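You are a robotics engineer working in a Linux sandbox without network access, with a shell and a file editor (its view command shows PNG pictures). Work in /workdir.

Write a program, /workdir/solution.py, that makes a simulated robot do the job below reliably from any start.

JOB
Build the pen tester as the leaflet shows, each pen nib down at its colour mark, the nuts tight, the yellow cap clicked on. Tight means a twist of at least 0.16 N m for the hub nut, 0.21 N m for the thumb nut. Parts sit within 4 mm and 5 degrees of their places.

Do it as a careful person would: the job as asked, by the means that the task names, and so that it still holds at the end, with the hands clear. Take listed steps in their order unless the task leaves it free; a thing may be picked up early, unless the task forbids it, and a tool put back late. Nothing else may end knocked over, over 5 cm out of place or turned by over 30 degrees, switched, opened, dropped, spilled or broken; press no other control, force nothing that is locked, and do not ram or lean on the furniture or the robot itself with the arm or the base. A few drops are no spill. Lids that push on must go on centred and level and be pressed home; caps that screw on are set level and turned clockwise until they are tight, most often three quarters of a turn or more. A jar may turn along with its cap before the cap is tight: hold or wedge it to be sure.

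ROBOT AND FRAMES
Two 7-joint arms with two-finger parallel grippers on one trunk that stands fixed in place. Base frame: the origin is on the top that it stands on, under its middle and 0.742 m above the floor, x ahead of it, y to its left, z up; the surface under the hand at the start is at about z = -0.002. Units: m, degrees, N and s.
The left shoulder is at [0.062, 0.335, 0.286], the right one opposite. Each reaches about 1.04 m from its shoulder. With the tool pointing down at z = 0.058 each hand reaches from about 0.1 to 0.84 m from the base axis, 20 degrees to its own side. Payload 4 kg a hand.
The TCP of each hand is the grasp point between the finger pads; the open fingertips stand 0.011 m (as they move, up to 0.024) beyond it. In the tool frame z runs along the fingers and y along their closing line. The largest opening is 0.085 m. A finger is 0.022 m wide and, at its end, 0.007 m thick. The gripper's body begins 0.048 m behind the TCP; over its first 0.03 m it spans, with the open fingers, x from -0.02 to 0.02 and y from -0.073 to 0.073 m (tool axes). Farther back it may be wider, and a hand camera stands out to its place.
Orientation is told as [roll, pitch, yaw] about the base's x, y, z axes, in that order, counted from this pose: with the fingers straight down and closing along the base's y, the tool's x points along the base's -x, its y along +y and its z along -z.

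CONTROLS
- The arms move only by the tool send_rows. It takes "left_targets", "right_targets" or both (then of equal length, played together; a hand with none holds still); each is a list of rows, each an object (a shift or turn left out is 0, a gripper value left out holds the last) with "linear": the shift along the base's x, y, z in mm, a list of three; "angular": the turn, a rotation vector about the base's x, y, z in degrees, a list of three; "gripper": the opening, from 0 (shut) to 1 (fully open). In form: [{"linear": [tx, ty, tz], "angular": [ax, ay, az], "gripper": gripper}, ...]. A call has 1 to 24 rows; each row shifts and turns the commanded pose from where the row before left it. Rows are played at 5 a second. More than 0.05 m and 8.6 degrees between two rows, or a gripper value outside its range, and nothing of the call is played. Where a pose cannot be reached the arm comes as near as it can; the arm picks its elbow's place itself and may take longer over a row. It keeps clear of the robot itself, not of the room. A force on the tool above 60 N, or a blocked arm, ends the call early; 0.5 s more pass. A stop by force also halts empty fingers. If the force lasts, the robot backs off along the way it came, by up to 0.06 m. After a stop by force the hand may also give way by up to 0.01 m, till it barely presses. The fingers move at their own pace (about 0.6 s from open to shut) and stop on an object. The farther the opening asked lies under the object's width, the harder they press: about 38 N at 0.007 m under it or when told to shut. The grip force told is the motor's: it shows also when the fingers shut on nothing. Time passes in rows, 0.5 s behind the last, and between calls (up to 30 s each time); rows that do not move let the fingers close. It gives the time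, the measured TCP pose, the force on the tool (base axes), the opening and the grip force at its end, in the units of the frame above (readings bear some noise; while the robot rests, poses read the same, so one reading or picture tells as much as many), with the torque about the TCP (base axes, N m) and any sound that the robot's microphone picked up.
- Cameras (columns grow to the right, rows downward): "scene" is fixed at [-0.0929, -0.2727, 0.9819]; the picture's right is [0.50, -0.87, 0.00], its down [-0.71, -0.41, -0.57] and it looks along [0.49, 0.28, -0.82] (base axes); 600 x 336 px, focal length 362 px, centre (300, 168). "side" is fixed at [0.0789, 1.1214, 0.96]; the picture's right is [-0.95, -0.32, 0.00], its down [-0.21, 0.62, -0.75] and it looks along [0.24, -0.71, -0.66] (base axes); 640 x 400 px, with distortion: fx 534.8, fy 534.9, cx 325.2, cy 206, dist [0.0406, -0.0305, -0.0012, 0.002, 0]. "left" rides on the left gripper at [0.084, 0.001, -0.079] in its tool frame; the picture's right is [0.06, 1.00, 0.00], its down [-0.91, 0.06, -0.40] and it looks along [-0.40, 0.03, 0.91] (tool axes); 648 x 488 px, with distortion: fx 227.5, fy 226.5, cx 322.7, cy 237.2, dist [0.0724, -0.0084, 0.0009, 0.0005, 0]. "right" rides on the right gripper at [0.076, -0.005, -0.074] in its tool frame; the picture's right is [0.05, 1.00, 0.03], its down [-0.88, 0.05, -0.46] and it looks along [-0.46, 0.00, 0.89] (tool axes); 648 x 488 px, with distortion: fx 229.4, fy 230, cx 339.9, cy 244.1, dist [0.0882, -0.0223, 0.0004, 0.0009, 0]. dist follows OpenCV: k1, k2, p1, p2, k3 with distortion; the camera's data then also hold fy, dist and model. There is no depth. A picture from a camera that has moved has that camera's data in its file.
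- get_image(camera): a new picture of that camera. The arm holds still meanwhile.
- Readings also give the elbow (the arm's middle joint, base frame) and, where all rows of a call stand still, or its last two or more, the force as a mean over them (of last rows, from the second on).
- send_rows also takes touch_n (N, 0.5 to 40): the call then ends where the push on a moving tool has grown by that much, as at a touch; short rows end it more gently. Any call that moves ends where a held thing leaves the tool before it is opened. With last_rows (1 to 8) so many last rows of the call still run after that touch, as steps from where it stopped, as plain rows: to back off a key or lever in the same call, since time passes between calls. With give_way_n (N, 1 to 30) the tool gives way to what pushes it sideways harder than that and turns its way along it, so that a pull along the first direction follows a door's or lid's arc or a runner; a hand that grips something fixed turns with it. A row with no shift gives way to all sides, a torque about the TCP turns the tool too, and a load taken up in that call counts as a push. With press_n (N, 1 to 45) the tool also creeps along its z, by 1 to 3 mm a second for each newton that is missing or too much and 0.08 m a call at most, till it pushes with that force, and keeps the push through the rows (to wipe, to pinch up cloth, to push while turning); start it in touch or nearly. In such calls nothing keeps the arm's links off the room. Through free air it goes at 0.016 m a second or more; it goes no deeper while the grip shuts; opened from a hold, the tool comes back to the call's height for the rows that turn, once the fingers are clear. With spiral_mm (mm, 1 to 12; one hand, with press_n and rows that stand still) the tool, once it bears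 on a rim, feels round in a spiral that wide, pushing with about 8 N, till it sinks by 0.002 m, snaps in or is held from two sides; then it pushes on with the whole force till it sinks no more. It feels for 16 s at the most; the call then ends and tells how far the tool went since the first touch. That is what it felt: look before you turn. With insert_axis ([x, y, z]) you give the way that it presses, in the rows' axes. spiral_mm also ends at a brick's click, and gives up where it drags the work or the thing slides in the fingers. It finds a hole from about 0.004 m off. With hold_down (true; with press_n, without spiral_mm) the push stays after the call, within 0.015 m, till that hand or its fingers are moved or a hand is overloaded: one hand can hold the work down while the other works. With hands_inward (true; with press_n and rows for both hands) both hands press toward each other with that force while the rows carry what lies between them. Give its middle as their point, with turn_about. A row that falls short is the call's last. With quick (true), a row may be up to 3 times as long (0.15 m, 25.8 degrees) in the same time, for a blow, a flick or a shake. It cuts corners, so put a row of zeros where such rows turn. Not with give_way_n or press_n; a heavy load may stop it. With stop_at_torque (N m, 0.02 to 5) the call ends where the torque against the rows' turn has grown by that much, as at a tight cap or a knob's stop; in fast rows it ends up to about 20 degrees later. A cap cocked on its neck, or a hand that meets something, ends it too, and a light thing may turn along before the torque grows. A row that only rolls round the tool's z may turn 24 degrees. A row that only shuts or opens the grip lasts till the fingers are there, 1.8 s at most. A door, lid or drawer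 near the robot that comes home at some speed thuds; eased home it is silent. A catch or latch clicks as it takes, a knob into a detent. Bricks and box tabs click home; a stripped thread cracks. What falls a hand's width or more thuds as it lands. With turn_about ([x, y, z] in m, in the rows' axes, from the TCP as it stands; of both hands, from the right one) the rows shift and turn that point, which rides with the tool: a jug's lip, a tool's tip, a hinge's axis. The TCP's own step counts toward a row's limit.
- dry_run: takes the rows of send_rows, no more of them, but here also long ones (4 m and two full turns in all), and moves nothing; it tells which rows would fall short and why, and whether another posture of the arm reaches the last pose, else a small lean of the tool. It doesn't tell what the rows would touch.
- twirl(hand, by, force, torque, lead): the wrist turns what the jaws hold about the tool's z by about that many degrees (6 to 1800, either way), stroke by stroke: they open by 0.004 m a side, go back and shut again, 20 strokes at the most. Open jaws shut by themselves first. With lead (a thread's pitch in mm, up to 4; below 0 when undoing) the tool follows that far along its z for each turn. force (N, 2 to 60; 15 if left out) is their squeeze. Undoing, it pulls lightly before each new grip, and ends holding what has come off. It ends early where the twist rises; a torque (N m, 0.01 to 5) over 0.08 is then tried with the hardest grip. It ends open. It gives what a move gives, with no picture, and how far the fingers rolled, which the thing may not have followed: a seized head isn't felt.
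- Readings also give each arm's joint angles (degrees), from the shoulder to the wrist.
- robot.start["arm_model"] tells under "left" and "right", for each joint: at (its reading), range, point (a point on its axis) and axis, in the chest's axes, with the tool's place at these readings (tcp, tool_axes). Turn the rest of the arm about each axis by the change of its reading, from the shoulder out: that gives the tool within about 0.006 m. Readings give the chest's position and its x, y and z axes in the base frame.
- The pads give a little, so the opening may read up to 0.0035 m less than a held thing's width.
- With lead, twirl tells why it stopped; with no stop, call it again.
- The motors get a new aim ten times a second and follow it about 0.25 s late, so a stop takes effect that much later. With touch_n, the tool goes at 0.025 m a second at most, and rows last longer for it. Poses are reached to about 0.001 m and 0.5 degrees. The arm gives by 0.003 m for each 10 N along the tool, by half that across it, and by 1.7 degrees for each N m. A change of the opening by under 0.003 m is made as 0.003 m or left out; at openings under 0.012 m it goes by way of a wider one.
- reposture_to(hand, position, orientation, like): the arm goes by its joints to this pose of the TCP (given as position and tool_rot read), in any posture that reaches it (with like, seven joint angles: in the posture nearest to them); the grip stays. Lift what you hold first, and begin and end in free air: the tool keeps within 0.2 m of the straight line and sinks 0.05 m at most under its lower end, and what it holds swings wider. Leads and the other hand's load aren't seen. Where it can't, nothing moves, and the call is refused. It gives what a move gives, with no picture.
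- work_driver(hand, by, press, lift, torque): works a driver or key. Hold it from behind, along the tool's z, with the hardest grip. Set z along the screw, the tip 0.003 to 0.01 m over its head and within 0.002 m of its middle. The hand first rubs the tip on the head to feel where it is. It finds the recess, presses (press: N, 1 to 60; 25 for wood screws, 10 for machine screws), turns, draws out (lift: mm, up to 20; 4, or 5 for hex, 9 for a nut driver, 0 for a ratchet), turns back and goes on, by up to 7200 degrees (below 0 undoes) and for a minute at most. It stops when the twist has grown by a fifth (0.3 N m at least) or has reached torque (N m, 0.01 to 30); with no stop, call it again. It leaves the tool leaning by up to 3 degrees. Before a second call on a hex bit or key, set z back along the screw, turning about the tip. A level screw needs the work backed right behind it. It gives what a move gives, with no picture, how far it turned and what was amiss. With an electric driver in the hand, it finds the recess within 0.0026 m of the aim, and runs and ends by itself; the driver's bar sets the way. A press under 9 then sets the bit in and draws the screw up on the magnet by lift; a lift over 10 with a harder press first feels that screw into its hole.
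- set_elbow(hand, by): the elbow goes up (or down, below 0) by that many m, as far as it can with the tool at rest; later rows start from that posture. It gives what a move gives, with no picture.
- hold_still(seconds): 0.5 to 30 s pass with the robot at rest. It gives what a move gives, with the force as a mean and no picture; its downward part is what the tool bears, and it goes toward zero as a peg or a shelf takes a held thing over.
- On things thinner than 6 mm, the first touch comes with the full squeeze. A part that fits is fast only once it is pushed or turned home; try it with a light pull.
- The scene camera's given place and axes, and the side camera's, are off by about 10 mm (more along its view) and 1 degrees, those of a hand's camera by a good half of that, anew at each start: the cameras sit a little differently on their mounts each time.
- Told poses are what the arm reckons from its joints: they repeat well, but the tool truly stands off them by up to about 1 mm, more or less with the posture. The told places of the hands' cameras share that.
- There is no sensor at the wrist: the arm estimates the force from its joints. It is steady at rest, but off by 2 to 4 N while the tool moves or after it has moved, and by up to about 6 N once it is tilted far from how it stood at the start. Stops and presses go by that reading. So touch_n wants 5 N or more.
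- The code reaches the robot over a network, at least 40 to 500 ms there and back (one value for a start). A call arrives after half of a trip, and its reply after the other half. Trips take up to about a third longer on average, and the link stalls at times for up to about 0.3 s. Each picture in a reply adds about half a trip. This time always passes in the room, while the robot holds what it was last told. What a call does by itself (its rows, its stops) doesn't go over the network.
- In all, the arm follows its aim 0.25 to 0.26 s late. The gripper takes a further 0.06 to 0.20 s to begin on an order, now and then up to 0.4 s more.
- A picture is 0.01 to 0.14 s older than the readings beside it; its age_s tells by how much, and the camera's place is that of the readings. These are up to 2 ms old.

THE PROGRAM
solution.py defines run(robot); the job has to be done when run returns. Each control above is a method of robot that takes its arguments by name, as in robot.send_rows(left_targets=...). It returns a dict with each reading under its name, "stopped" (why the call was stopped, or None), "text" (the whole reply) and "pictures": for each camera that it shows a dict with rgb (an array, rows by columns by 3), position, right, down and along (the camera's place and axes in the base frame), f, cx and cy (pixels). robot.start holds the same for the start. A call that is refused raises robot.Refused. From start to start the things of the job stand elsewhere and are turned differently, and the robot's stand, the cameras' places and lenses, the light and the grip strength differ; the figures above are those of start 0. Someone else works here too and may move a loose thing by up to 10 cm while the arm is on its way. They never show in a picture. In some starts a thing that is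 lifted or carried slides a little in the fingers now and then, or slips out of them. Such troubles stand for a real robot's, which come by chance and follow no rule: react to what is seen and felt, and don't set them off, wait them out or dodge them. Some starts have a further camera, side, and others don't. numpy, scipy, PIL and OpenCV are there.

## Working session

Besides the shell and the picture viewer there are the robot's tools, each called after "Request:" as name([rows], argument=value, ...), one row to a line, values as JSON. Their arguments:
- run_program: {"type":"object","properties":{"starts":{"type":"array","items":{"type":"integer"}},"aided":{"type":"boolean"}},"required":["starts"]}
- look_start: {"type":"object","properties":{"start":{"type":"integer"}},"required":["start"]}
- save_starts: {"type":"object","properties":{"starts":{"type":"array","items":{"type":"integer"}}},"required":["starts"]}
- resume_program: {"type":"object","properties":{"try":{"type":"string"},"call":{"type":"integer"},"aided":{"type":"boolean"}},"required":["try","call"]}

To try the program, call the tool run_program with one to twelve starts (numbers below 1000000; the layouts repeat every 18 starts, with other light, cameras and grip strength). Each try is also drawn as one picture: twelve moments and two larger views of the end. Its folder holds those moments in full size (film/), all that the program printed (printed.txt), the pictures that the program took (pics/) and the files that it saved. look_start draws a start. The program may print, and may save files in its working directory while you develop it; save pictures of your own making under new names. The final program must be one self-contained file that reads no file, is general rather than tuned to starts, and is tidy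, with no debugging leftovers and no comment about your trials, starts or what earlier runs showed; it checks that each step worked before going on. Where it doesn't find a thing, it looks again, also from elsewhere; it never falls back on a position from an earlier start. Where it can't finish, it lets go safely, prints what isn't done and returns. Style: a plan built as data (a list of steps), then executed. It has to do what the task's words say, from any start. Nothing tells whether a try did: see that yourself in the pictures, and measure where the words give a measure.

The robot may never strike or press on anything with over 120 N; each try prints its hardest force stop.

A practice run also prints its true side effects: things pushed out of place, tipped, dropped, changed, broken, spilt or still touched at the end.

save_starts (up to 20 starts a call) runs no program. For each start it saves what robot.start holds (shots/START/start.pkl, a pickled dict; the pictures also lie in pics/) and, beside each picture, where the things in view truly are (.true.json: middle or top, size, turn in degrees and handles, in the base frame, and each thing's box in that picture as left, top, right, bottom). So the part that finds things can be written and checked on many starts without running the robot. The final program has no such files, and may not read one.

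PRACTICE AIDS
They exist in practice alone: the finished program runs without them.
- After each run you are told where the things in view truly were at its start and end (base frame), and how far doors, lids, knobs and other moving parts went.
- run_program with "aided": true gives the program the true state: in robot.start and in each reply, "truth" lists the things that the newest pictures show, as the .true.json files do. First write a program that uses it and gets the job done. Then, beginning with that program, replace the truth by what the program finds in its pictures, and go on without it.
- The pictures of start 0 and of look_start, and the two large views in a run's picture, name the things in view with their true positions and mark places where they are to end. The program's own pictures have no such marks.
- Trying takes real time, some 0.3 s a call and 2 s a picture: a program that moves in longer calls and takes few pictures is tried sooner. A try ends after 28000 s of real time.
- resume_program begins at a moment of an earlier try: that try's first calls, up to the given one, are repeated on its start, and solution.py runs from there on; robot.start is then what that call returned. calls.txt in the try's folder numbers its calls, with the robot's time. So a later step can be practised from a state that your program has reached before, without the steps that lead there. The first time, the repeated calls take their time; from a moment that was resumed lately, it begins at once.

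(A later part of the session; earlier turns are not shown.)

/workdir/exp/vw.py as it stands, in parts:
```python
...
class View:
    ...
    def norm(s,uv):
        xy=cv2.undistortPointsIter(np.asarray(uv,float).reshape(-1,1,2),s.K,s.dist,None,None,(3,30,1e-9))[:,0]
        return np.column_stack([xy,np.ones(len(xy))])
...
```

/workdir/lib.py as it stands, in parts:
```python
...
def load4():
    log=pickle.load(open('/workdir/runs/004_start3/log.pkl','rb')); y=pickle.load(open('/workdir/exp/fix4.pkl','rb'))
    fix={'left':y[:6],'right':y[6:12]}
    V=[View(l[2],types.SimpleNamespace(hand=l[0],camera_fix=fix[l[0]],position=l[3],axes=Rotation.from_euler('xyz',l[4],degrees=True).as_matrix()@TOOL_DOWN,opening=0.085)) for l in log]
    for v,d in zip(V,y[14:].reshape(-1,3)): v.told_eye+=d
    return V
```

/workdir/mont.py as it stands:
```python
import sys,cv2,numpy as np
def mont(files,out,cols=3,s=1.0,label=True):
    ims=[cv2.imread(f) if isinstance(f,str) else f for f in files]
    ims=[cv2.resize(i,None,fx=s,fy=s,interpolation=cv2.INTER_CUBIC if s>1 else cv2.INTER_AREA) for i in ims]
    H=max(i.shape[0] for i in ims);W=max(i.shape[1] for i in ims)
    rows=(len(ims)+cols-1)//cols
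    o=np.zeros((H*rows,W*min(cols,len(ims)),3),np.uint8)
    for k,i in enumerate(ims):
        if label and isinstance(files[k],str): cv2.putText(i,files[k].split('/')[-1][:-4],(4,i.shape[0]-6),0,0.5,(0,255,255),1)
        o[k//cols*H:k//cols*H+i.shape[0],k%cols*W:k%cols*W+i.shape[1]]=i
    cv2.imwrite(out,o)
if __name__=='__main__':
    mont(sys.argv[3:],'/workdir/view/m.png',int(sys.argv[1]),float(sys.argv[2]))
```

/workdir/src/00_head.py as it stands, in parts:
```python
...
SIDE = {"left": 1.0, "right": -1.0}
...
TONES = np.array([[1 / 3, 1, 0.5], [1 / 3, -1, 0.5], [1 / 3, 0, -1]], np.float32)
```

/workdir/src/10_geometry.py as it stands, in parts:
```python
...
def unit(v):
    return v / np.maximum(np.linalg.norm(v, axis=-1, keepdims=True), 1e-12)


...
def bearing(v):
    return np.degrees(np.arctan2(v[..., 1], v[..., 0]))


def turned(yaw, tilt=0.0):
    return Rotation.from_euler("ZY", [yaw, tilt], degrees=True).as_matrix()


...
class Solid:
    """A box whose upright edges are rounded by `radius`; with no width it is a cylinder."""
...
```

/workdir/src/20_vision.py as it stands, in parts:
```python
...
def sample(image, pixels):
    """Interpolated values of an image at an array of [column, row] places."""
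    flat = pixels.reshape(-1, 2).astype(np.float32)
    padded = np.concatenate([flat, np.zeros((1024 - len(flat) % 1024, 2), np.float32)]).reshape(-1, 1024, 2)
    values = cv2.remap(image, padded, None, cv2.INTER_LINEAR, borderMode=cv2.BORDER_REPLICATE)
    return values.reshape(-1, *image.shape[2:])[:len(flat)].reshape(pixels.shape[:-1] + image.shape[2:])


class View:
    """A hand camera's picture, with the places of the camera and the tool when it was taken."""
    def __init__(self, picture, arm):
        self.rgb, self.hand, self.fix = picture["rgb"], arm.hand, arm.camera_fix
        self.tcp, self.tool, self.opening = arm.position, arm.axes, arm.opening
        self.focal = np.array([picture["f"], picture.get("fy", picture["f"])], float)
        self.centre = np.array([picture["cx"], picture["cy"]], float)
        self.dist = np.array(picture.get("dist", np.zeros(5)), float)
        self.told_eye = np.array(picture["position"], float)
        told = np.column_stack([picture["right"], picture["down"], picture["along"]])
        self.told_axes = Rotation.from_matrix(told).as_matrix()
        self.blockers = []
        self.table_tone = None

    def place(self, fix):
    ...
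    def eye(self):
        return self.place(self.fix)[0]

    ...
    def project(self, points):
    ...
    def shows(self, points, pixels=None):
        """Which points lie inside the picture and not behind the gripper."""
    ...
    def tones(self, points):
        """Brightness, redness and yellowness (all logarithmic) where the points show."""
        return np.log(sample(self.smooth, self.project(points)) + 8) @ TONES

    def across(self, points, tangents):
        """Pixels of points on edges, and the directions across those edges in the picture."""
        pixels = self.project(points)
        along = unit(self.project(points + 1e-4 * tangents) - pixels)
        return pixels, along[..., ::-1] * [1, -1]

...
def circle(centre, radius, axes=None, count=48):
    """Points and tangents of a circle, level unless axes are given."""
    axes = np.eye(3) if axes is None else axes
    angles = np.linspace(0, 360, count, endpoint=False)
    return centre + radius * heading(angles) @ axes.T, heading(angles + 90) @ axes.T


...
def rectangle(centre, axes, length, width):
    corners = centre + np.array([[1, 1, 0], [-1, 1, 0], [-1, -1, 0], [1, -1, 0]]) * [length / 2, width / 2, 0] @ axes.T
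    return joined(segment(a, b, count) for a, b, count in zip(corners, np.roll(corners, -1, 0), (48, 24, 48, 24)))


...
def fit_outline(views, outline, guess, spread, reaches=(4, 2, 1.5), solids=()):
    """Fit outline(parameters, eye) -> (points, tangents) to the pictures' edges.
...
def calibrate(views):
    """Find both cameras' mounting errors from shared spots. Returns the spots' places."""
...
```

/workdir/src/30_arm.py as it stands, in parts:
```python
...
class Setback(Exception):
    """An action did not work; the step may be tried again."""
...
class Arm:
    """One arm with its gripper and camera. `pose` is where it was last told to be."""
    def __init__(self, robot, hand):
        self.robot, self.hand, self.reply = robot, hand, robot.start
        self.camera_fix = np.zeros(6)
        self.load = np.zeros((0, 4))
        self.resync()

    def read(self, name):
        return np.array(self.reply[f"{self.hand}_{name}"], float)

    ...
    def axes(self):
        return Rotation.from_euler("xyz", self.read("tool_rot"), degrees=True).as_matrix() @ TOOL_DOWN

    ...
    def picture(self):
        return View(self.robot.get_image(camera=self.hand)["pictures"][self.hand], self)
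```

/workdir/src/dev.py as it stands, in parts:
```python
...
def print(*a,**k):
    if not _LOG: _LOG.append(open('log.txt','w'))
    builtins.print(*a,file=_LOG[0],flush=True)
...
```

```bash
cd /workdir; cat >> src/20_vision.py <<'E'


class Grid:
    """A level patch of the room, cut into cells, into which pictures are redrawn as seen from above."""

    def __init__(self, centre, half, step, axes=None):
        self.centre, self.step = np.array([centre[0], centre[1], 0.0]), step
        self.axes = np.eye(3) if axes is None else axes
        self.size = tuple(8 * math.ceil(reach / step / 4) for reach in half)

    def points(self, columns, rows, z):
        x, y = (columns - (self.size[0] - 1) / 2) * self.step, (rows - (self.size[1] - 1) / 2) * self.step
        return self.centre + np.stack([x, y, 0 * x + z], -1) @ self.axes.T

    def cells(self, z, every=1):
        return self.points(*np.meshgrid(*(np.arange((every - 1) / 2, n, every) for n in self.size)), z)

    def redraw(self, view, z):
        """The picture laid onto the plane at height z, and its pixels per metre (0 where it shows nothing)."""
        points = self.cells(z, 4)
        pixels, way = view.project(points), view.eye - points
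        detail = view.shows(points, pixels) * view.focal[0] * np.maximum(way[..., 2], 0) / (way ** 2).sum(-1)
        pixels, detail = (cv2.resize(a.astype(np.float32), self.size) for a in (pixels, detail))
        return cv2.remap(view.smooth, pixels, None, cv2.INTER_LINEAR, borderMode=cv2.BORDER_REPLICATE), detail

    def tones(self, views, z):
        """The median tones of all views at each cell."""
        layers = []
        for view in views:
            image, detail = self.redraw(view, z)
            layers.append(np.where(detail[..., None] > 50, np.log(image + 8) @ TONES, np.inf))
        layers = np.sort(layers, 0)
        middle = np.take_along_axis(layers, np.isfinite(layers).sum(0)[None] // 2, 0)[0]
        return np.where(np.isfinite(middle), middle, 0).astype(np.float32)

    def edges(self, views, z):
        """Edge directions at each cell, as vectors of the doubled angle, blended from the nearest views."""
        field, total = 0.0, 1e-3
        for view in views:
            image, detail = self.redraw(view, z)
            image = cv2.GaussianBlur(image, (0, 0), 0.6)
            dx, dy = (cv2.Scharr(image, -1, *order, scale=1 / 32) for order in ((1, 0), (0, 1)))
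            xx, yy, xy = (np.einsum("ijk,ijk->ij", a, b) for a, b in ((dx, dx), (dy, dy), (dx, dy)))
            weight = np.minimum(detail / 500, 2) ** 3
            noise = 16 * np.clip(detail * self.step, 0.3, 1) ** 2
            field = field + np.stack([xx - yy, 2 * xy]) * (weight / (xx + yy + noise))
            total = total + weight
        return field / total

    def matches(self, field, points, tangents):
        """How well an outline about the origin fits the edge directions when moved to each cell."""
        cells, along = (points @ self.axes)[:, :2] / self.step, tangents @ self.axes
        half = math.ceil(np.abs(cells).max())
        columns, rows = (cells + half).round().astype(int).T
        score = 0.0
        for layer, share in zip(field, (along[:, 1] ** 2 - along[:, 0] ** 2, -2 * along[:, 0] * along[:, 1])):
            kernel = np.zeros((2 * half + 1, 2 * half + 1), np.float32)
            np.add.at(kernel, (rows, columns), share / (along[:, :2] ** 2).sum())
            score = score + cv2.filter2D(layer, -1, kernel, borderType=cv2.BORDER_CONSTANT)
        return score
E
cat >> lib.py <<'E'
def loadlog(d,upto=None):
    log=pickle.load(open(f'/workdir/runs/{d}/log.pkl','rb'))
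    arms={h:Arm(types.SimpleNamespace(start=log[0][2]),h) for h in SIDE}; V=[]
    for i,(n,k,r) in enumerate(log[:upto]):
        if n=='get_image':
            if k['camera'] in SIDE: V.append(View(r['pictures'][k['camera']],arms[k['camera']])); V[-1].n=i; V[-1].truth=r.get('truth')
        elif isinstance(r,dict) and 'left_position' in r:
            for a in arms.values(): a.reply=r
    return V
E
cat > t.py <<'E'
from lib import *
ims=[]
for d in ['011_start18','011_start19','011_start20','011_start23','011_start34','005_start9']:
    V=loadlog(d); t=time.time(); S=calibrate(V); print(d,len(S),{v.hand:(v.fix*1000).round(1).tolist() for v in V},time.time()-t)
    g=Grid((0.35,0.1),(0.7,1.0),0.004); T=g.tones(V,0)
    im=(np.exp(T@np.linalg.inv(TONES))-8).clip(0,255).astype(np.uint8)[:,:,::-1].copy()
    y=cv2.applyColorMap((T[...,2]*300+60).clip(0,255).astype(np.uint8),cv2.COLORMAP_TURBO)
    for p in S[S[:,2]>0.05]: cv2.circle(im,tuple(int(x) for x in (p[:2]-g.centre[:2])/g.step+np.array(g.size)/2),0,(0,0,255))
    ims+=[im.transpose(1,0,2)[::-1,::-1].copy(),y.transpose(1,0,2)[::-1,::-1].copy()]
mont(ims,'view/m.png',4)
E
python3 t.py; grep -c reposture runs/011*/log.txt; grep -h stopped runs/011*/log.txt
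```

```text
011_start18 1094 {'left': [-0.8, 2.1, 9.4, 4.6, -15.1, 5.3], 'right': [1.2, 1.0, 3.2, -5.2, 1.2, -1.0]} 1.43984055519104
011_start19 1128 {'right': [9.6, -0.3, -1.7, 4.6, -7.2, 0.4], 'left': [7.9, 4.6, -14.4, 0.2, 6.0, -2.3]} 1.2670366764068604
011_start20 1171 {'right': [7.5, 0.5, 5.5, 9.6, 9.6, -1.2], 'left': [-0.3, 5.1, -8.0, -0.9, 8.6, -8.5]} 1.104130506515503
011_start23 1131 {'right': [-0.1, -0.4, 0.9, -0.7, -0.7, 2.9], 'left': [0.2, 2.2, 11.8, 1.1, 8.4, 5.6]} 1.0748810768127441
011_start34 925 {'right': [0.8, -0.6, 2.1, 6.2, 7.0, -5.1], 'left': [2.8, 1.8, 4.1, -0.6, 0.7, 1.5]} 1.2390871047973633
005_start9 192 {'left': [-0.5, 3.4, -5.3, -4.2, -8.2, 5.7], 'right': [-0.6, 4.6, 9.7, -2.2, -4.0, -7.9]} 0.7774789333343506
runs/011_start18/log.txt:2
runs/011_start19/log.txt:2
runs/011_start20/log.txt:0
runs/011_start23/log.txt:1
runs/011_start34/log.txt:1
```

View /workdir/view/m.png

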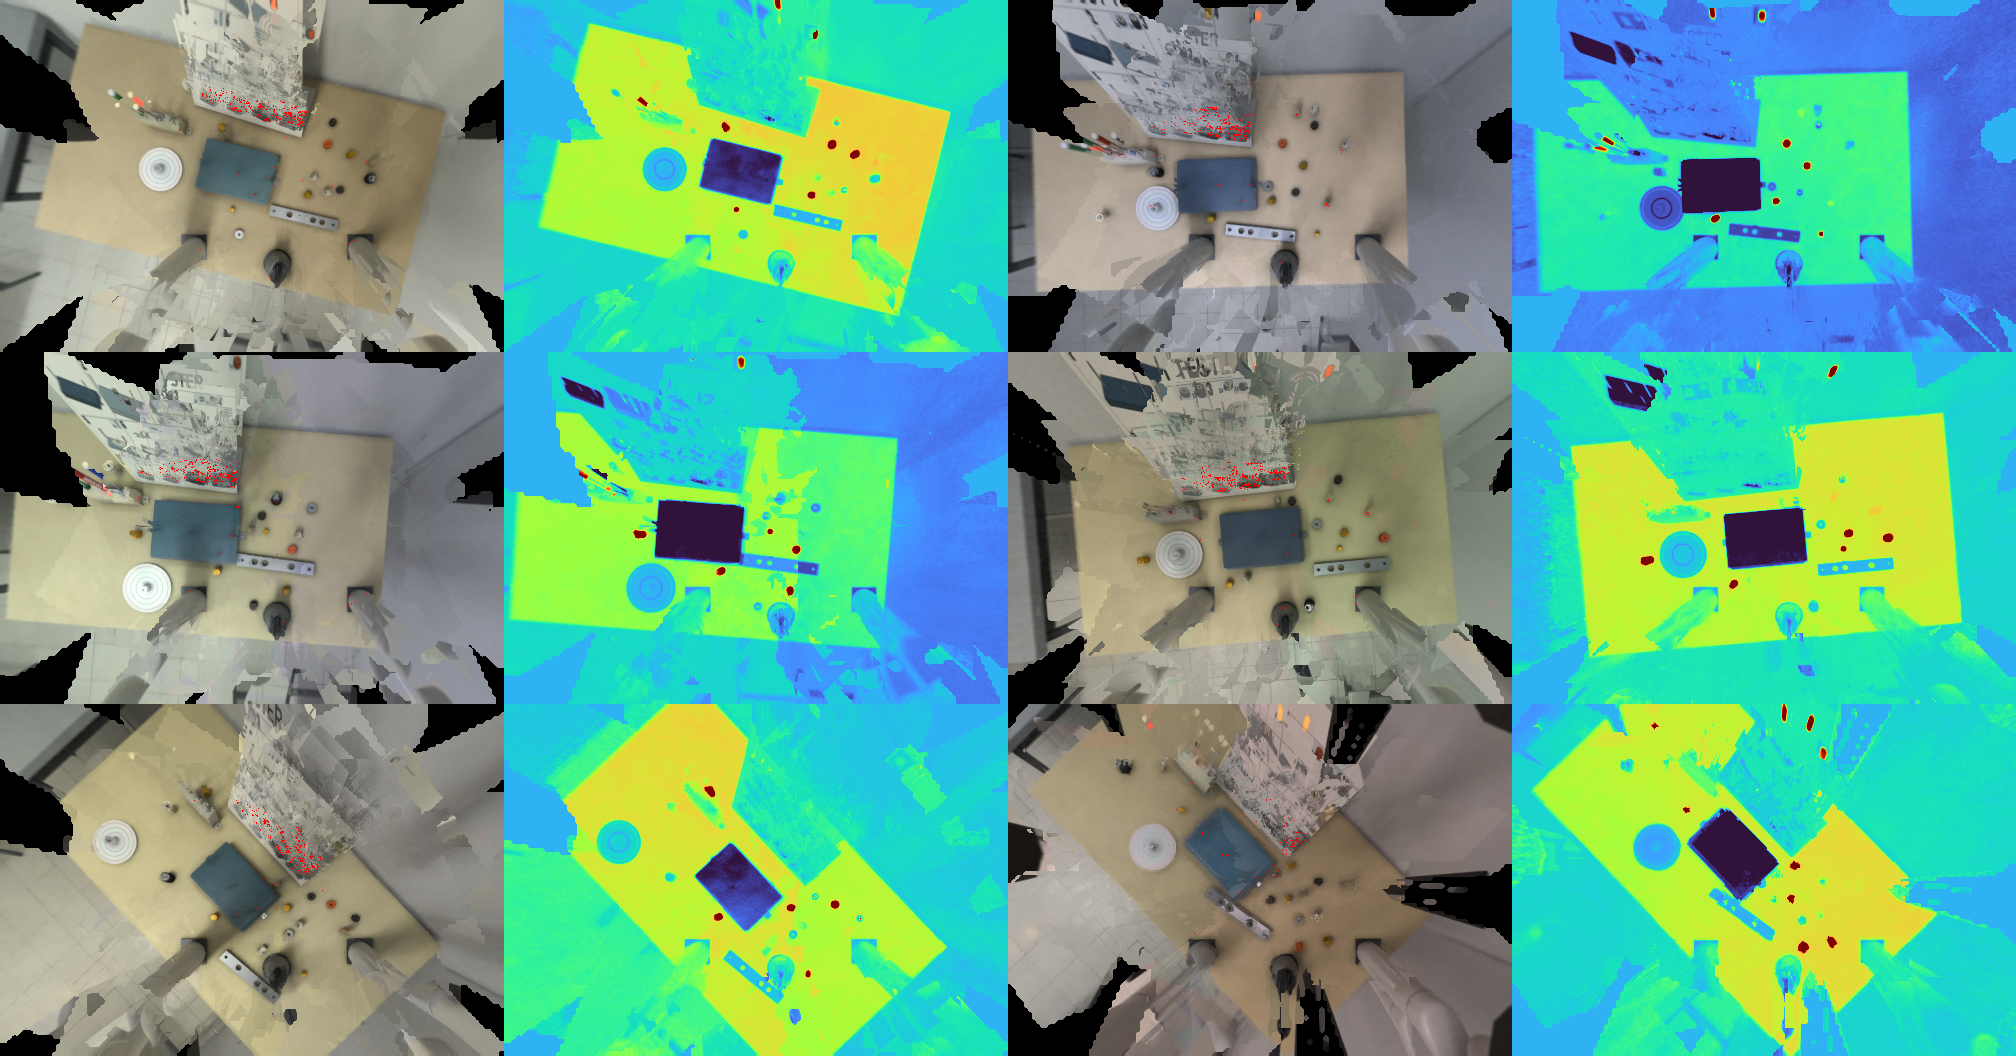

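```bash
cd /workdir; cat > src/00_head.py <<'E'
"""Build the write-out pen tester with a two-armed robot."""
import functools
import itertools
import math
from collections import namedtuple

import cv2
import numpy as np
from scipy.optimize import least_squares
from scipy.spatial.transform import Rotation

UP = np.array([0.0, 0.0, 1.0])

# ---------------------------------------------------------------------------
# The kit, in metres at its nominal size; the true size is measured on the base.
# ---------------------------------------------------------------------------

# body: (radius, depth of its lower end) for each round section from the top down;
# top, bottom: radii of the circles seen on those faces; grip: how far down the fingers go.
Kind = namedtuple("Kind", "body top bottom colour grip")
KINDS = {
    "plate": Kind(((0.016, 0.018), (0.090, 0.024)), (0.0157, 0.0059), (0.090,), "pale", 0.015),
    "bridge": Kind(((0.022, 0.012),), (), (), "pale", 0.0095),
    "pen": Kind(((0.0079, 0.120), (0.004, 0.138)), (0.0079,), (), "pale", 0.026),
    "pillar": Kind(((0.012, 0.075),), (0.0119, 0.0061), (0.0119, 0.0061), "pale", 0.026),
    "wheel": Kind(((0.020, 0.026),), (0.0151, 0.0054), (0.0151, 0.0054), "black", 0.018),
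    "hub nut": Kind(((0.016, 0.014),), (0.016, 0.005), (0.016, 0.005), "orange", 0.0105),
    "thumb nut": Kind(((0.015, 0.014),), (0.0149, 0.005), (0.0149, 0.005), "black", 0.0105),
    "weight": Kind(((0.014, 0.024),), (0.0131,), (0.014, 0.009), "yellow", 0.018),
    "cap": Kind(((0.009, 0.016),), (0.0078,), (0.009, 0.0045), "yellow", 0.011),
    "bush": Kind(((0.015, 0.0105), (0.011, 0.034)), (0.0146, 0.009), (0.0105, 0.0085), "pale", 0.009),
    "bearing": Kind(((0.018, 0.012),), (0.018, 0.0061), (0.018, 0.0061), "pale", 0.0095),
}
BASE_SIZE = np.array([0.300, 0.200, 0.035])
# Pins on the base, whose y runs toward the leaflet: x, y and the tip's height over the base.
PINS = {"spindle": (0.0, 0.0, 0.0488), "shaft": (0.0862, -0.0698, 0.036),
        "left stud": (-0.125, 0.0, 0.1006), "right stud": (0.125, 0.0, 0.1006)}
PIN_TIP = 0.0033
BRIDGE_LENGTH = 0.286
BRIDGE_HOLES = ((-0.125, 0.0059), (-0.078, 0.0119), (-0.040, 0.0119), (0.059, 0.0119), (0.125, 0.0059))

# The robot (m, degrees).
SIDE = {"left": 1.0, "right": -1.0}
SHOULDER = {hand: np.array([0.06, 0.33 * side, 0.2856]) for hand, side in SIDE.items()}
UPPER_ARM, FOREARM, WRIST_TO_TCP, KNUCKLE = 0.4208, 0.3143, 0.3095, 0.0571
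JOINT_LOW = np.array([-165, -120, -90, 22, -88, -112, -168])
JOINT_HIGH = np.array([165, 120, 90, 143, 88, 114, 168])
FULL_OPENING = 0.085
TOOL_DOWN = np.diag([-1.0, 1.0, -1.0])
CAMERA = np.array([0.08, 0.0, -0.077])
TRAVEL_GAP = 0.025

TONES = np.array([[1 / 3, 1, 0.5], [1 / 3, -1, 0.5], [1 / 3, 0, -1]], np.float32)
E
python3 - <<'E'
p='src/20_vision.py'; s=open(p).read()
s=s.replace('''        self.blockers = []
        self.table_tone = None
''','''        self.table_tone = np.zeros(3, np.float32)
''')
s=s.replace('''        """Brightness, redness and yellowness (all logarithmic) where the points show."""
        return np.log(sample(self.smooth, self.project(points)) + 8) @ TONES
''','''        """How much brighter, redder and yellower than the table (in logarithms) the points show."""
        return np.log(sample(self.smooth, self.project(points)) + 8) @ TONES - self.table_tone

    def balance(self, table_points):
        """Take the table's colour in this picture from the nearest points of it that are in view."""
        seen = table_points[self.shows(table_points)]
        if len(seen):
            nearest = seen[np.argsort(np.linalg.norm(seen - self.eye, axis=1))[:400]]
            self.table_tone = self.table_tone + np.median(self.tones(nearest), 0)
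''').replace("np.log(image + 8) @ TONES, np.inf","np.log(image + 8) @ TONES - view.table_tone, np.inf")
open(p,'w').write(s)
E
cat > src/40_bench.py <<'E'
# ---------------------------------------------------------------------------
# The workplace
# ---------------------------------------------------------------------------

def largest_patch(mask, least_width):
    mask = cv2.morphologyEx(mask.astype(np.uint8), cv2.MORPH_OPEN,
                            cv2.getStructuringElement(cv2.MORPH_ELLIPSE, (least_width, least_width)))
    count, labels, sizes, _ = cv2.connectedComponentsWithStats(mask)
    return labels == (1 + sizes[1:, cv2.CC_STAT_AREA].argmax() if count > 1 else 1)


def like_table(tones):
    return (np.abs(tones[..., 1]) < 0.1) & (np.abs(tones[..., 2] - 0.03) < 0.14) & (tones[..., 0] != 0)


class Bench:
    """What is known of the table, the tester's base, the leaflet and the parts."""

    def __init__(self, views):
        spots = calibrate(views)
        for view in views:
            view.balance(Grid((0.25, 0), (0.2, 0.45), 0.03).cells(0.0).reshape(-1, 3))
        self.find_base(views)
        self.leaflet = self.find_leaflet(views, spots)
        if (self.leaflet.centre - self.origin) @ self.axes[:, 1] < 0:
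            self.axes = self.axes @ turned(180)
        self.table = self.find_table(views)
        self.rack, self.loose, self.built = [], [], []

    def at(self, x, y, z=0.0):
        """A point given in the kit's nominal measures from the middle of the base's top."""
        return self.origin + self.axes @ [x, y, z] * self.scale

    @property
    def level(self):
        return self.origin[2] - BASE_SIZE[2] * self.scale

    def find_base(self, views):
        grid = Grid((0.35, 0), (0.5, 0.9), 0.004)
        blueness = -grid.tones(views, BASE_SIZE[2])[..., 1:].sum(-1)
        cells = grid.cells(BASE_SIZE[2])[largest_patch(blueness > 0.75 * cv2.blur(blueness, (31, 31)).max(), 17)]
        (x, y), (length, width), yaw = cv2.minAreaRect(cells[:, :2].astype(np.float32))
        guess = [x, y, BASE_SIZE[2] - 0.005, yaw + 90 * (length < width), (length + width + 0.006) / BASE_SIZE[:2].sum()]
        found, quality = fit_outline(views, lambda p, eye: rectangle(p[:3], turned(p[3]), *BASE_SIZE[:2] * p[4]),
                                     guess, [0.005, 0.005, 0.005, 2, 0.02], (5, 3, 2, 1.5))
        if quality < 0.2 or abs(found[4] - 1) > 0.15:
            raise Setback("the tester's base was not found")
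        self.origin, self.axes, self.scale = found[:3], turned(found[3]), found[4]

    def find_leaflet(self, views, spots):
        """The leaflet with its stand, from the sloping plane that its printed spots lie in."""
        spots = spots[spots[:, 2] > self.level + 0.02]
        if len(spots) < 20:
            raise Setback("the leaflet was not found")
        a, b, c = np.random.default_rng(0).choice(spots, (3, 300))
        normals = unit(np.cross(b - a, c - a))
        near = np.abs(np.einsum("pij,pj->pi", spots - a[:, None], normals)) < 0.004
        spots = spots[near[np.argmax(near.sum(1) * (np.abs(np.abs(normals[:, 2]) - 0.5) < 0.35))]]
        middle = np.median(spots, 0)
        normal = np.linalg.svd(spots - spots.mean(0), full_matrices=False)[2][2]
        normal *= np.sign(normal[2])
        middle += normal * ((spots.mean(0) - middle) @ normal)
        across = unit(np.cross(UP, normal))
        axes = np.column_stack([across, np.cross(normal, across), normal])
        foot = middle - axes[:, 1] * (middle[2] - self.level) / axes[2, 1]
        offsets = np.arange(-0.5, 0.5, 0.004)
        strip = foot + offsets[:, None, None] * across + np.linspace(0.01, 0.05, 6)[:, None] * axes[:, 1]
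        votes = sum((view.shows(strip) * (1 - 2 * like_table(view.tones(strip)))).sum(1) for view in views)
        total = np.cumsum(np.where(votes > 0, 1, -4))
        half = len(offsets) // 2
        left, right = offsets[total[:half].argmin()], offsets[half + total[half:].argmax()] + 0.004
        length = (right - left) / math.sqrt(2) + 0.01
        return Solid(foot + axes @ [(left + right) / 2, length / 2, -0.1], ((right - left) / 2, length / 2, 0.1), 0, axes)

    def find_table(self, views):
        grid = Grid(self.origin, (1.2, 0.8), 0.005, self.axes)
        bare = largest_patch(like_table(grid.tones(views, self.level)), 5)
        ends = [np.flatnonzero(bare.sum(axis) > 0.2 * bare.sum(axis).max())[[0, -1]] for axis in (0, 1)]
        low, high = grid.points(*ends, self.level - 0.5)
        return Solid((low + high) / 2, (high - low) @ self.axes / 2 + 0.5 * UP, 0, self.axes)
E
cat > t.py <<'E'
from lib import *
ims=[]
for d in ['011_start18','011_start19','011_start20','011_start23','011_start34','005_start9','005_start17','005_start3']:
    V=loadlog(d); t=time.time(); B=Bench(V); L=B.leaflet
    print(d,B.origin,bearing(B.axes[:,0]).round(2),B.scale.round(4),B.level.round(4),'leaf',(2*L.half[:2]).round(3),bearing(L.axes[:,0]).round(1),np.degrees(np.arccos(L.axes[2,2])).round(1),'table',2*B.table.half[:2],((B.table.centre-B.origin)@B.axes)[:2],round(time.time()-t,1))
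    P=np.concatenate([rectangle(L.centre+L.axes[:,2]*.1,L.axes,*2*L.half[:2])[0],rectangle(B.table.centre+.5*UP,B.axes,*2*B.table.half[:2])[0],rectangle(B.origin,B.axes,*BASE_SIZE[:2]*B.scale)[0],[B.at(*p) for p in PINS.values()]])
    v=max(V,key=lambda v:v.shows(P[:144]).sum()); im=v.rgb[:,:,::-1].copy()
    for u in v.project(P)[v.shows(P)]: cv2.circle(im,tuple(u.round().astype(int).tolist()),1,(0,0,255),-1)
    ims.append(im)
mont(ims,'view/m.png',3)
E
python3 t.py
```

```text
011_start18 [0.3623 0.1523 0.03  ] -103.92 0.9543 -0.0034 leaf [0.448 0.327] -107.4 60.3 table [1.5   0.845] [-0.0025  0.015 ] 1.9
011_start19 [0.3108 0.2612 0.0311] -88.53 0.9792 -0.0031 leaf [0.404 0.296] -95.7 60.5 table [1.945 1.11 ] [-0.225   0.1425] 1.6
011_start20 [0.3308 0.3112 0.0364] -94.58 1.0667 -0.001 leaf [0.316 0.233] -97.0 60.2 table [1.945 1.065] [-0.225 -0.095] 1.5
011_start23 [0.3072 0.088  0.0343] -84.91 1.0319 -0.0018 leaf [0.452 0.33 ] -83.2 60.4 table [1.6   0.845] [-0.0525  0.015 ] 1.5
011_start34 [0.3207 0.1632 0.0253] -136.87 0.9783 -0.009 leaf [0.432 0.315] -137.1 59.8 table [1.51  0.855] [-0.0025  0.015 ] 1.6
005_start9 [0.4529 0.224  0.0322] -135.52 1.0599 -0.0049 leaf [0.008 0.016] -136.4 60.1 table [1.5   0.845] [-0.0025  0.015 ] 1.1Traceback (most recent call last):
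  File "/workdir/t.py", line 4, in <module>
    V=loadlog(d); t=time.time(); B=Bench(V); L=B.leaflet
                                   ~~~~~^^^
  File "/workdir/src/40_bench.py", line 23, in __init__
    self.find_base(views)
    ~~~~~~~~~~~~~~^^^^^^^
  File "/workdir/src/40_bench.py", line 47, in find_base
    raise Setback("the tester's base was not found")
lib.Setback: the tester's base was not found
```

View /workdir/view/m.png

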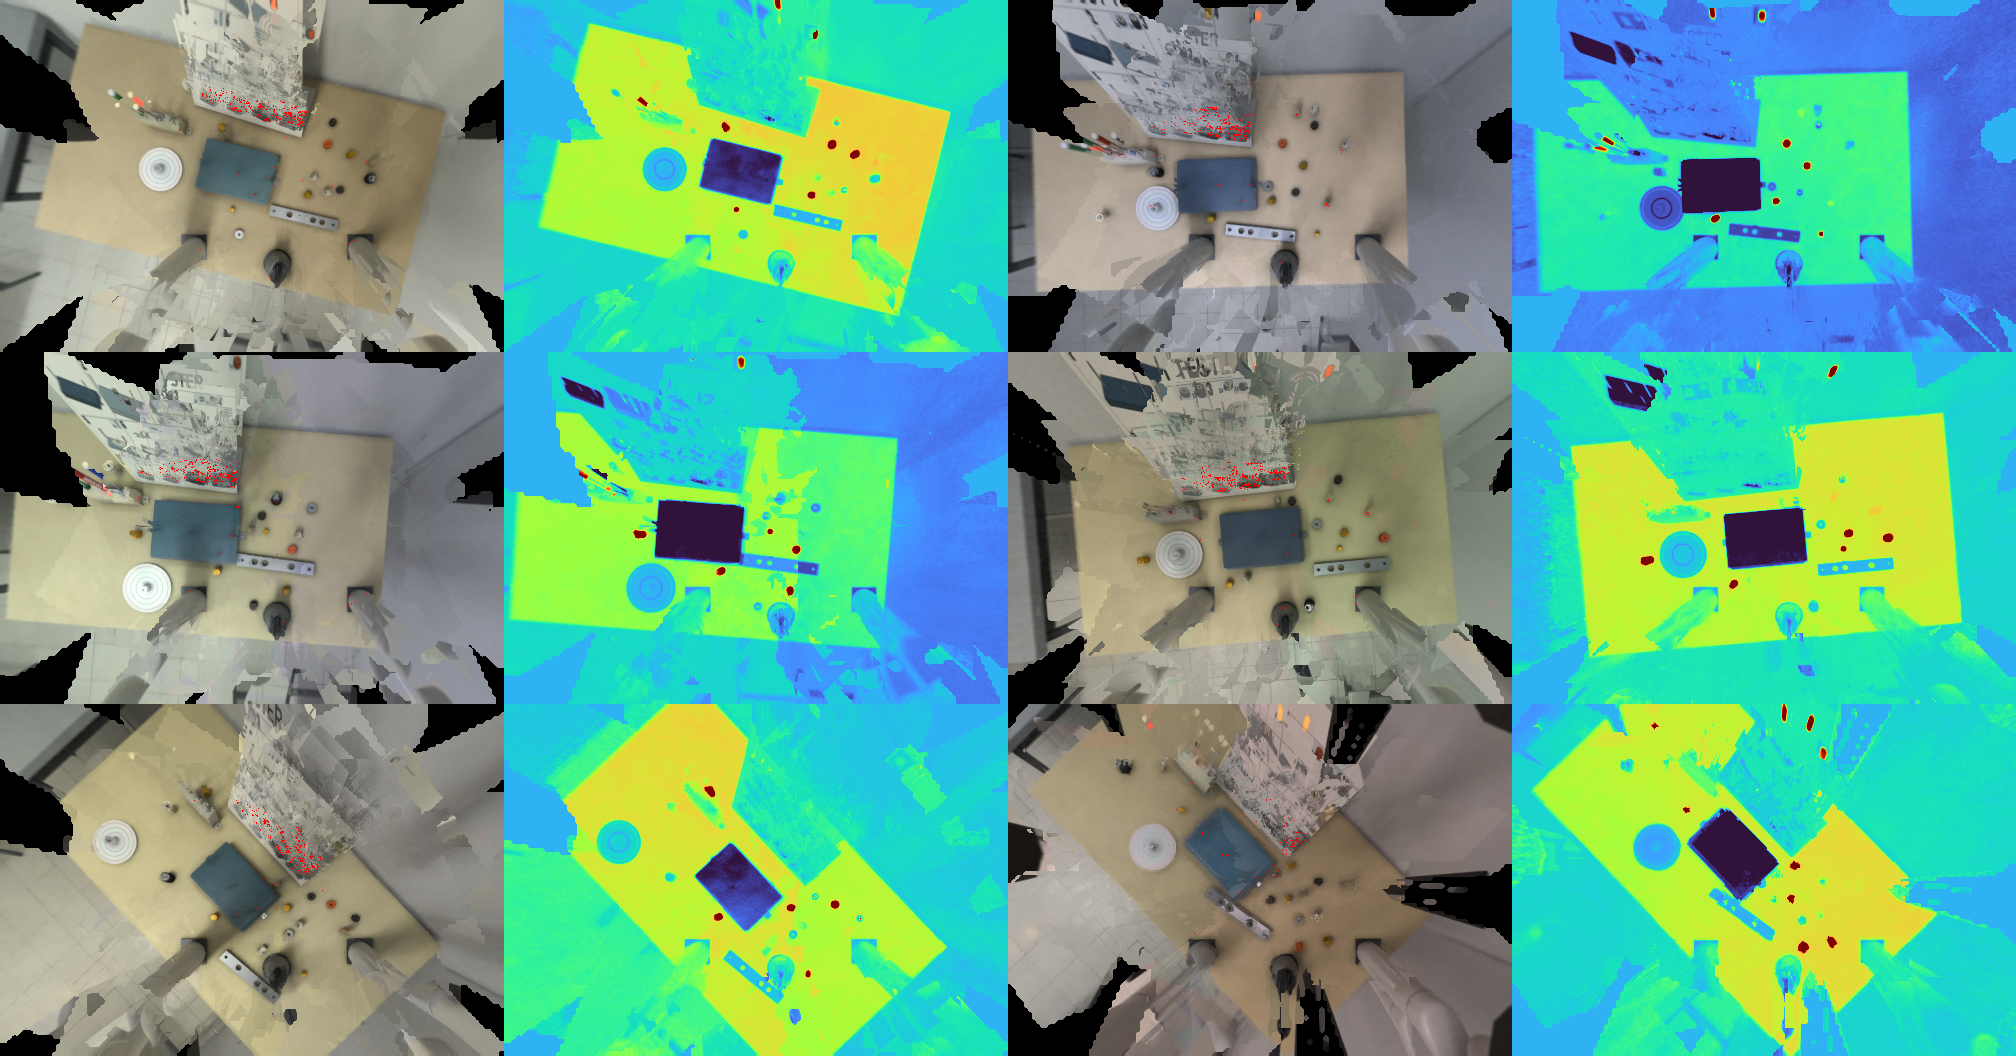

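```bash
cd /workdir; cat > t2.py <<'E'
from lib import *
ims=[]
for d in ['011_start19','011_start20','005_start9','005_start17']:
    V=loadlog(d); calibrate(V); P=Grid((0.25, 0), (0.2, 0.45), 0.03).cells(0.0).reshape(-1, 3)
    for v in V: v.balance(P)
    print(d,[(int(v.shows(P).sum()),*v.table_tone.round(2).tolist()) for v in V].__repr__().replace('0000','')[:0])
    print(np.array([(v.shows(P).sum(),*v.table_tone) for v in V]).T.round(2))
    g=Grid((0.35,0.1),(0.8,1.3),0.006); T=g.tones(V,0)
    for c in (1,2): ims.append(cv2.applyColorMap((T[...,c]*300+160).clip(0,255).astype(np.uint8),cv2.COLORMAP_TURBO).transpose(1,0,2)[::-1,::-1].copy())
mont(ims,'view/m.png',4)
E
python3 t2.py
```

```text
011_start19 
[[416.   472.   237.   414.   403.   274.   420.   412.   259.   375.   408.   226.   434.   404.  ]
 [  5.02   5.04   5.04   5.08   5.1    5.06   5.06   4.96   4.82   4.87   4.93   4.81   5.09   4.89]
 [  0.08   0.08   0.09   0.08   0.08   0.09   0.08   0.06   0.03   0.06   0.06  -0.01   0.06   0.06]
 [  0.12   0.12   0.13   0.11   0.11   0.12   0.11   0.12   0.05   0.1    0.11  -0.01   0.11   0.12]]
011_start20 
[[367.   451.   215.   372.   327.   279.   397.   412.   261.   392.   412.   234.   452.   394.  ]
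 [  4.96   4.89   4.99   4.9    4.97   4.97   5.     4.97   4.77   5.03   5.05   4.81   5.09   4.96]
 [  0.05   0.04   0.04   0.04   0.04   0.04   0.04   0.    -0.02   0.     0.    -0.02   0.     0.  ]
 [  0.13   0.13   0.14   0.12   0.12   0.13   0.12   0.22   0.13   0.21   0.22   0.1    0.22   0.22]]
005_start9 
[[161.   295.   296.   183.    74.   307.   289.   369.   442.   315.  ]
 [  4.61   4.68   4.65   4.7    4.84   4.77   4.7    4.73   4.75   4.73]
 [  0.07   0.08   0.08   0.08   0.08   0.16   0.16   0.16   0.16   0.15]
 [  0.23   0.26   0.26   0.25   0.25   0.28   0.31   0.31   0.3    0.28]]
005_start17 
[[308.   320.   399.   443.   350.     0.     0.     0.     0.     0.  ]
 [  4.8    4.85   4.82   4.77   4.8    0.     0.     0.     0.     0.  ]
 [  0.01   0.01   0.01   0.01   0.01   0.     0.     0.     0.     0.  ]
 [  0.25   0.23   0.24   0.24   0.23   0.     0.     0.     0.     0.  ]]
```

View /workdir/view/m.png

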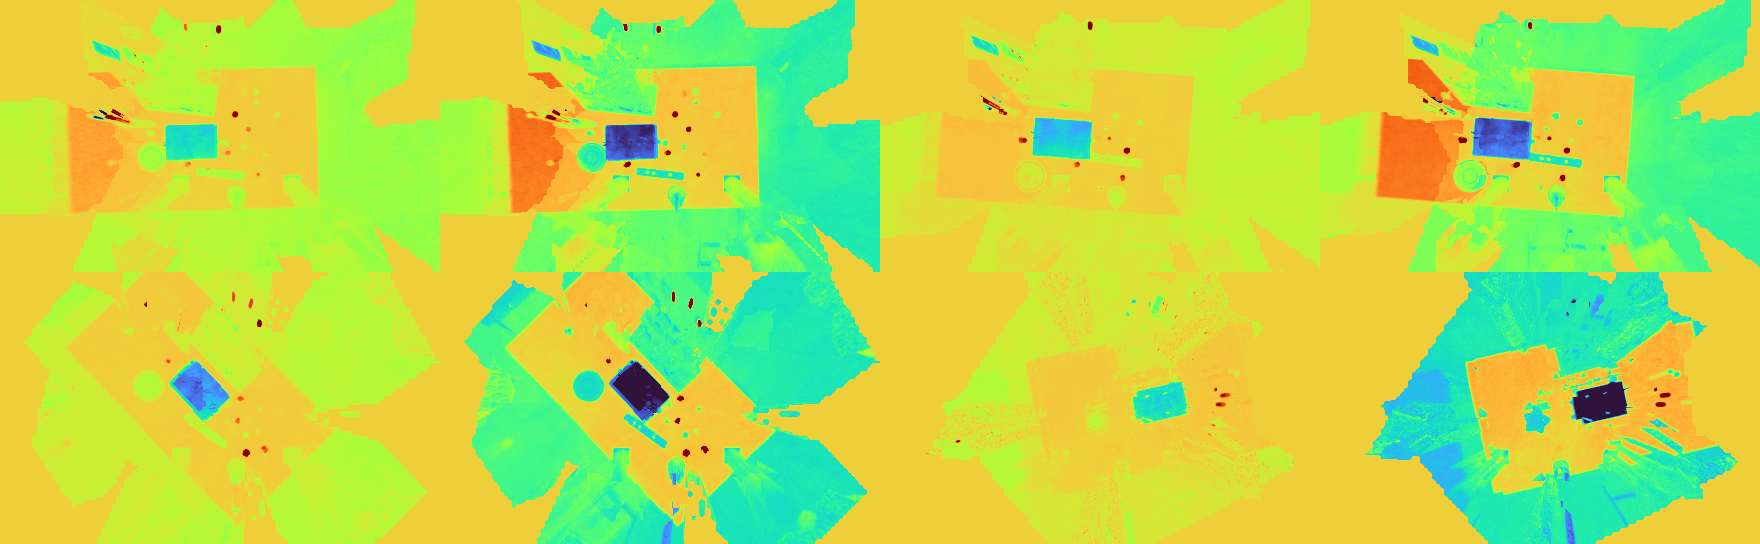

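```bash
cd /workdir; python3 - <<'E'
p='src/20_vision.py'; s=open(p).read()
s=s.replace('''        self.table_tone = np.zeros(3, np.float32)
''','')
s=s.replace('''self.rgb, self.hand, self.fix = picture["rgb"], arm.hand, arm.camera_fix''','''self.rgb, self.hand, self.fix, self.table_tone = picture["rgb"], arm.hand, arm.camera_fix, arm.table_tone''')
a=s.index("    def balance"); b=s.index("    def across")
s=s[:a]+s[b:]
s=s.replace('''

class Grid:''','''

def balance(views):
    """Find the table's colour in each camera from the ground before the robot."""
    ground = Grid((0.25, 0), (0.2, 0.45), 0.03).cells(0.0)
    for hand in SIDE:
        own = [view for view in views if view.hand == hand]
        own[0].table_tone += np.median(np.concatenate([view.tones(ground)[view.shows(ground)] for view in own]), 0)


class Grid:''')
open(p,'w').write(s)
p='src/30_arm.py'; s=open(p).read()
s=s.replace("self.camera_fix = np.zeros(6)","self.camera_fix, self.table_tone = np.zeros(6), np.zeros(3, np.float32)")
open(p,'w').write(s)
p='src/40_bench.py'; s=open(p).read()
s=s.replace('''        for view in views:
            view.balance(Grid((0.25, 0), (0.2, 0.45), 0.03).cells(0.0).reshape(-1, 3))
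''','''        balance(views)
''').replace("(np.abs(tones[..., 2] - 0.03) < 0.14)","(np.abs(tones[..., 2] - 0.05) < 0.14)")
open(p,'w').write(s)
E
sed -i "s/camera_fix=fix\[l\[0\]\],/camera_fix=fix[l[0]],table_tone=tt[l[0]],/; s/^    fix={'left'/    tt={h:np.zeros(3,np.float32) for h in SIDE}; fix={'left'/" lib.py
sed -i "s/,'005_start17'/,'005_start16'/" t.py; python3 t.py
```

```text
011_start18 [0.3623 0.1523 0.03  ] -103.91 0.9543 -0.0034 leaf [0.452 0.33 ] -107.4 60.3 table [1.495 0.845] [0.    0.015] 1.9
011_start19 [0.3109 0.2611 0.0312] -88.53 0.9792 -0.0031 leaf [0.42  0.307] -95.7 60.5 table [1.5   0.845] [-0.0025  0.015 ] 1.6
011_start20 [0.3308 0.3112 0.0364] -94.58 1.0667 -0.001 leaf [0.408 0.298] -97.0 60.2 table [1.5   0.845] [-0.0025  0.015 ] 1.6
011_start23 [0.3072 0.088  0.0343] -84.91 1.0319 -0.0018 leaf [0.452 0.33 ] -83.2 60.4 table [1.5   0.845] [-0.0025  0.015 ] 1.4
011_start34 [0.3207 0.1632 0.0253] -136.87 0.9782 -0.009 leaf [0.436 0.318] -137.1 59.8 table [1.5   0.855] [-0.0025  0.015 ] 1.7
005_start9 [0.4529 0.224  0.0322] -135.52 1.0599 -0.0049 leaf [0.008 0.016] -136.4 60.1 table [1.495 0.845] [0.    0.015] 1.0
005_start16 [0.3231 0.1622 0.0148] -136.61 0.9701 -0.0192 leaf [0.44  0.321] -137.2 60.2 table [1.49  0.845] [-0.0025  0.015 ] 1.2
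005_start3 [0.3273 0.2561 0.0208] -92.65 1.0685 -0.0166 leaf [0.428 0.313] -92.2 60.2 table [1.46 0.84] [0.0175 0.0175] 1.1
```

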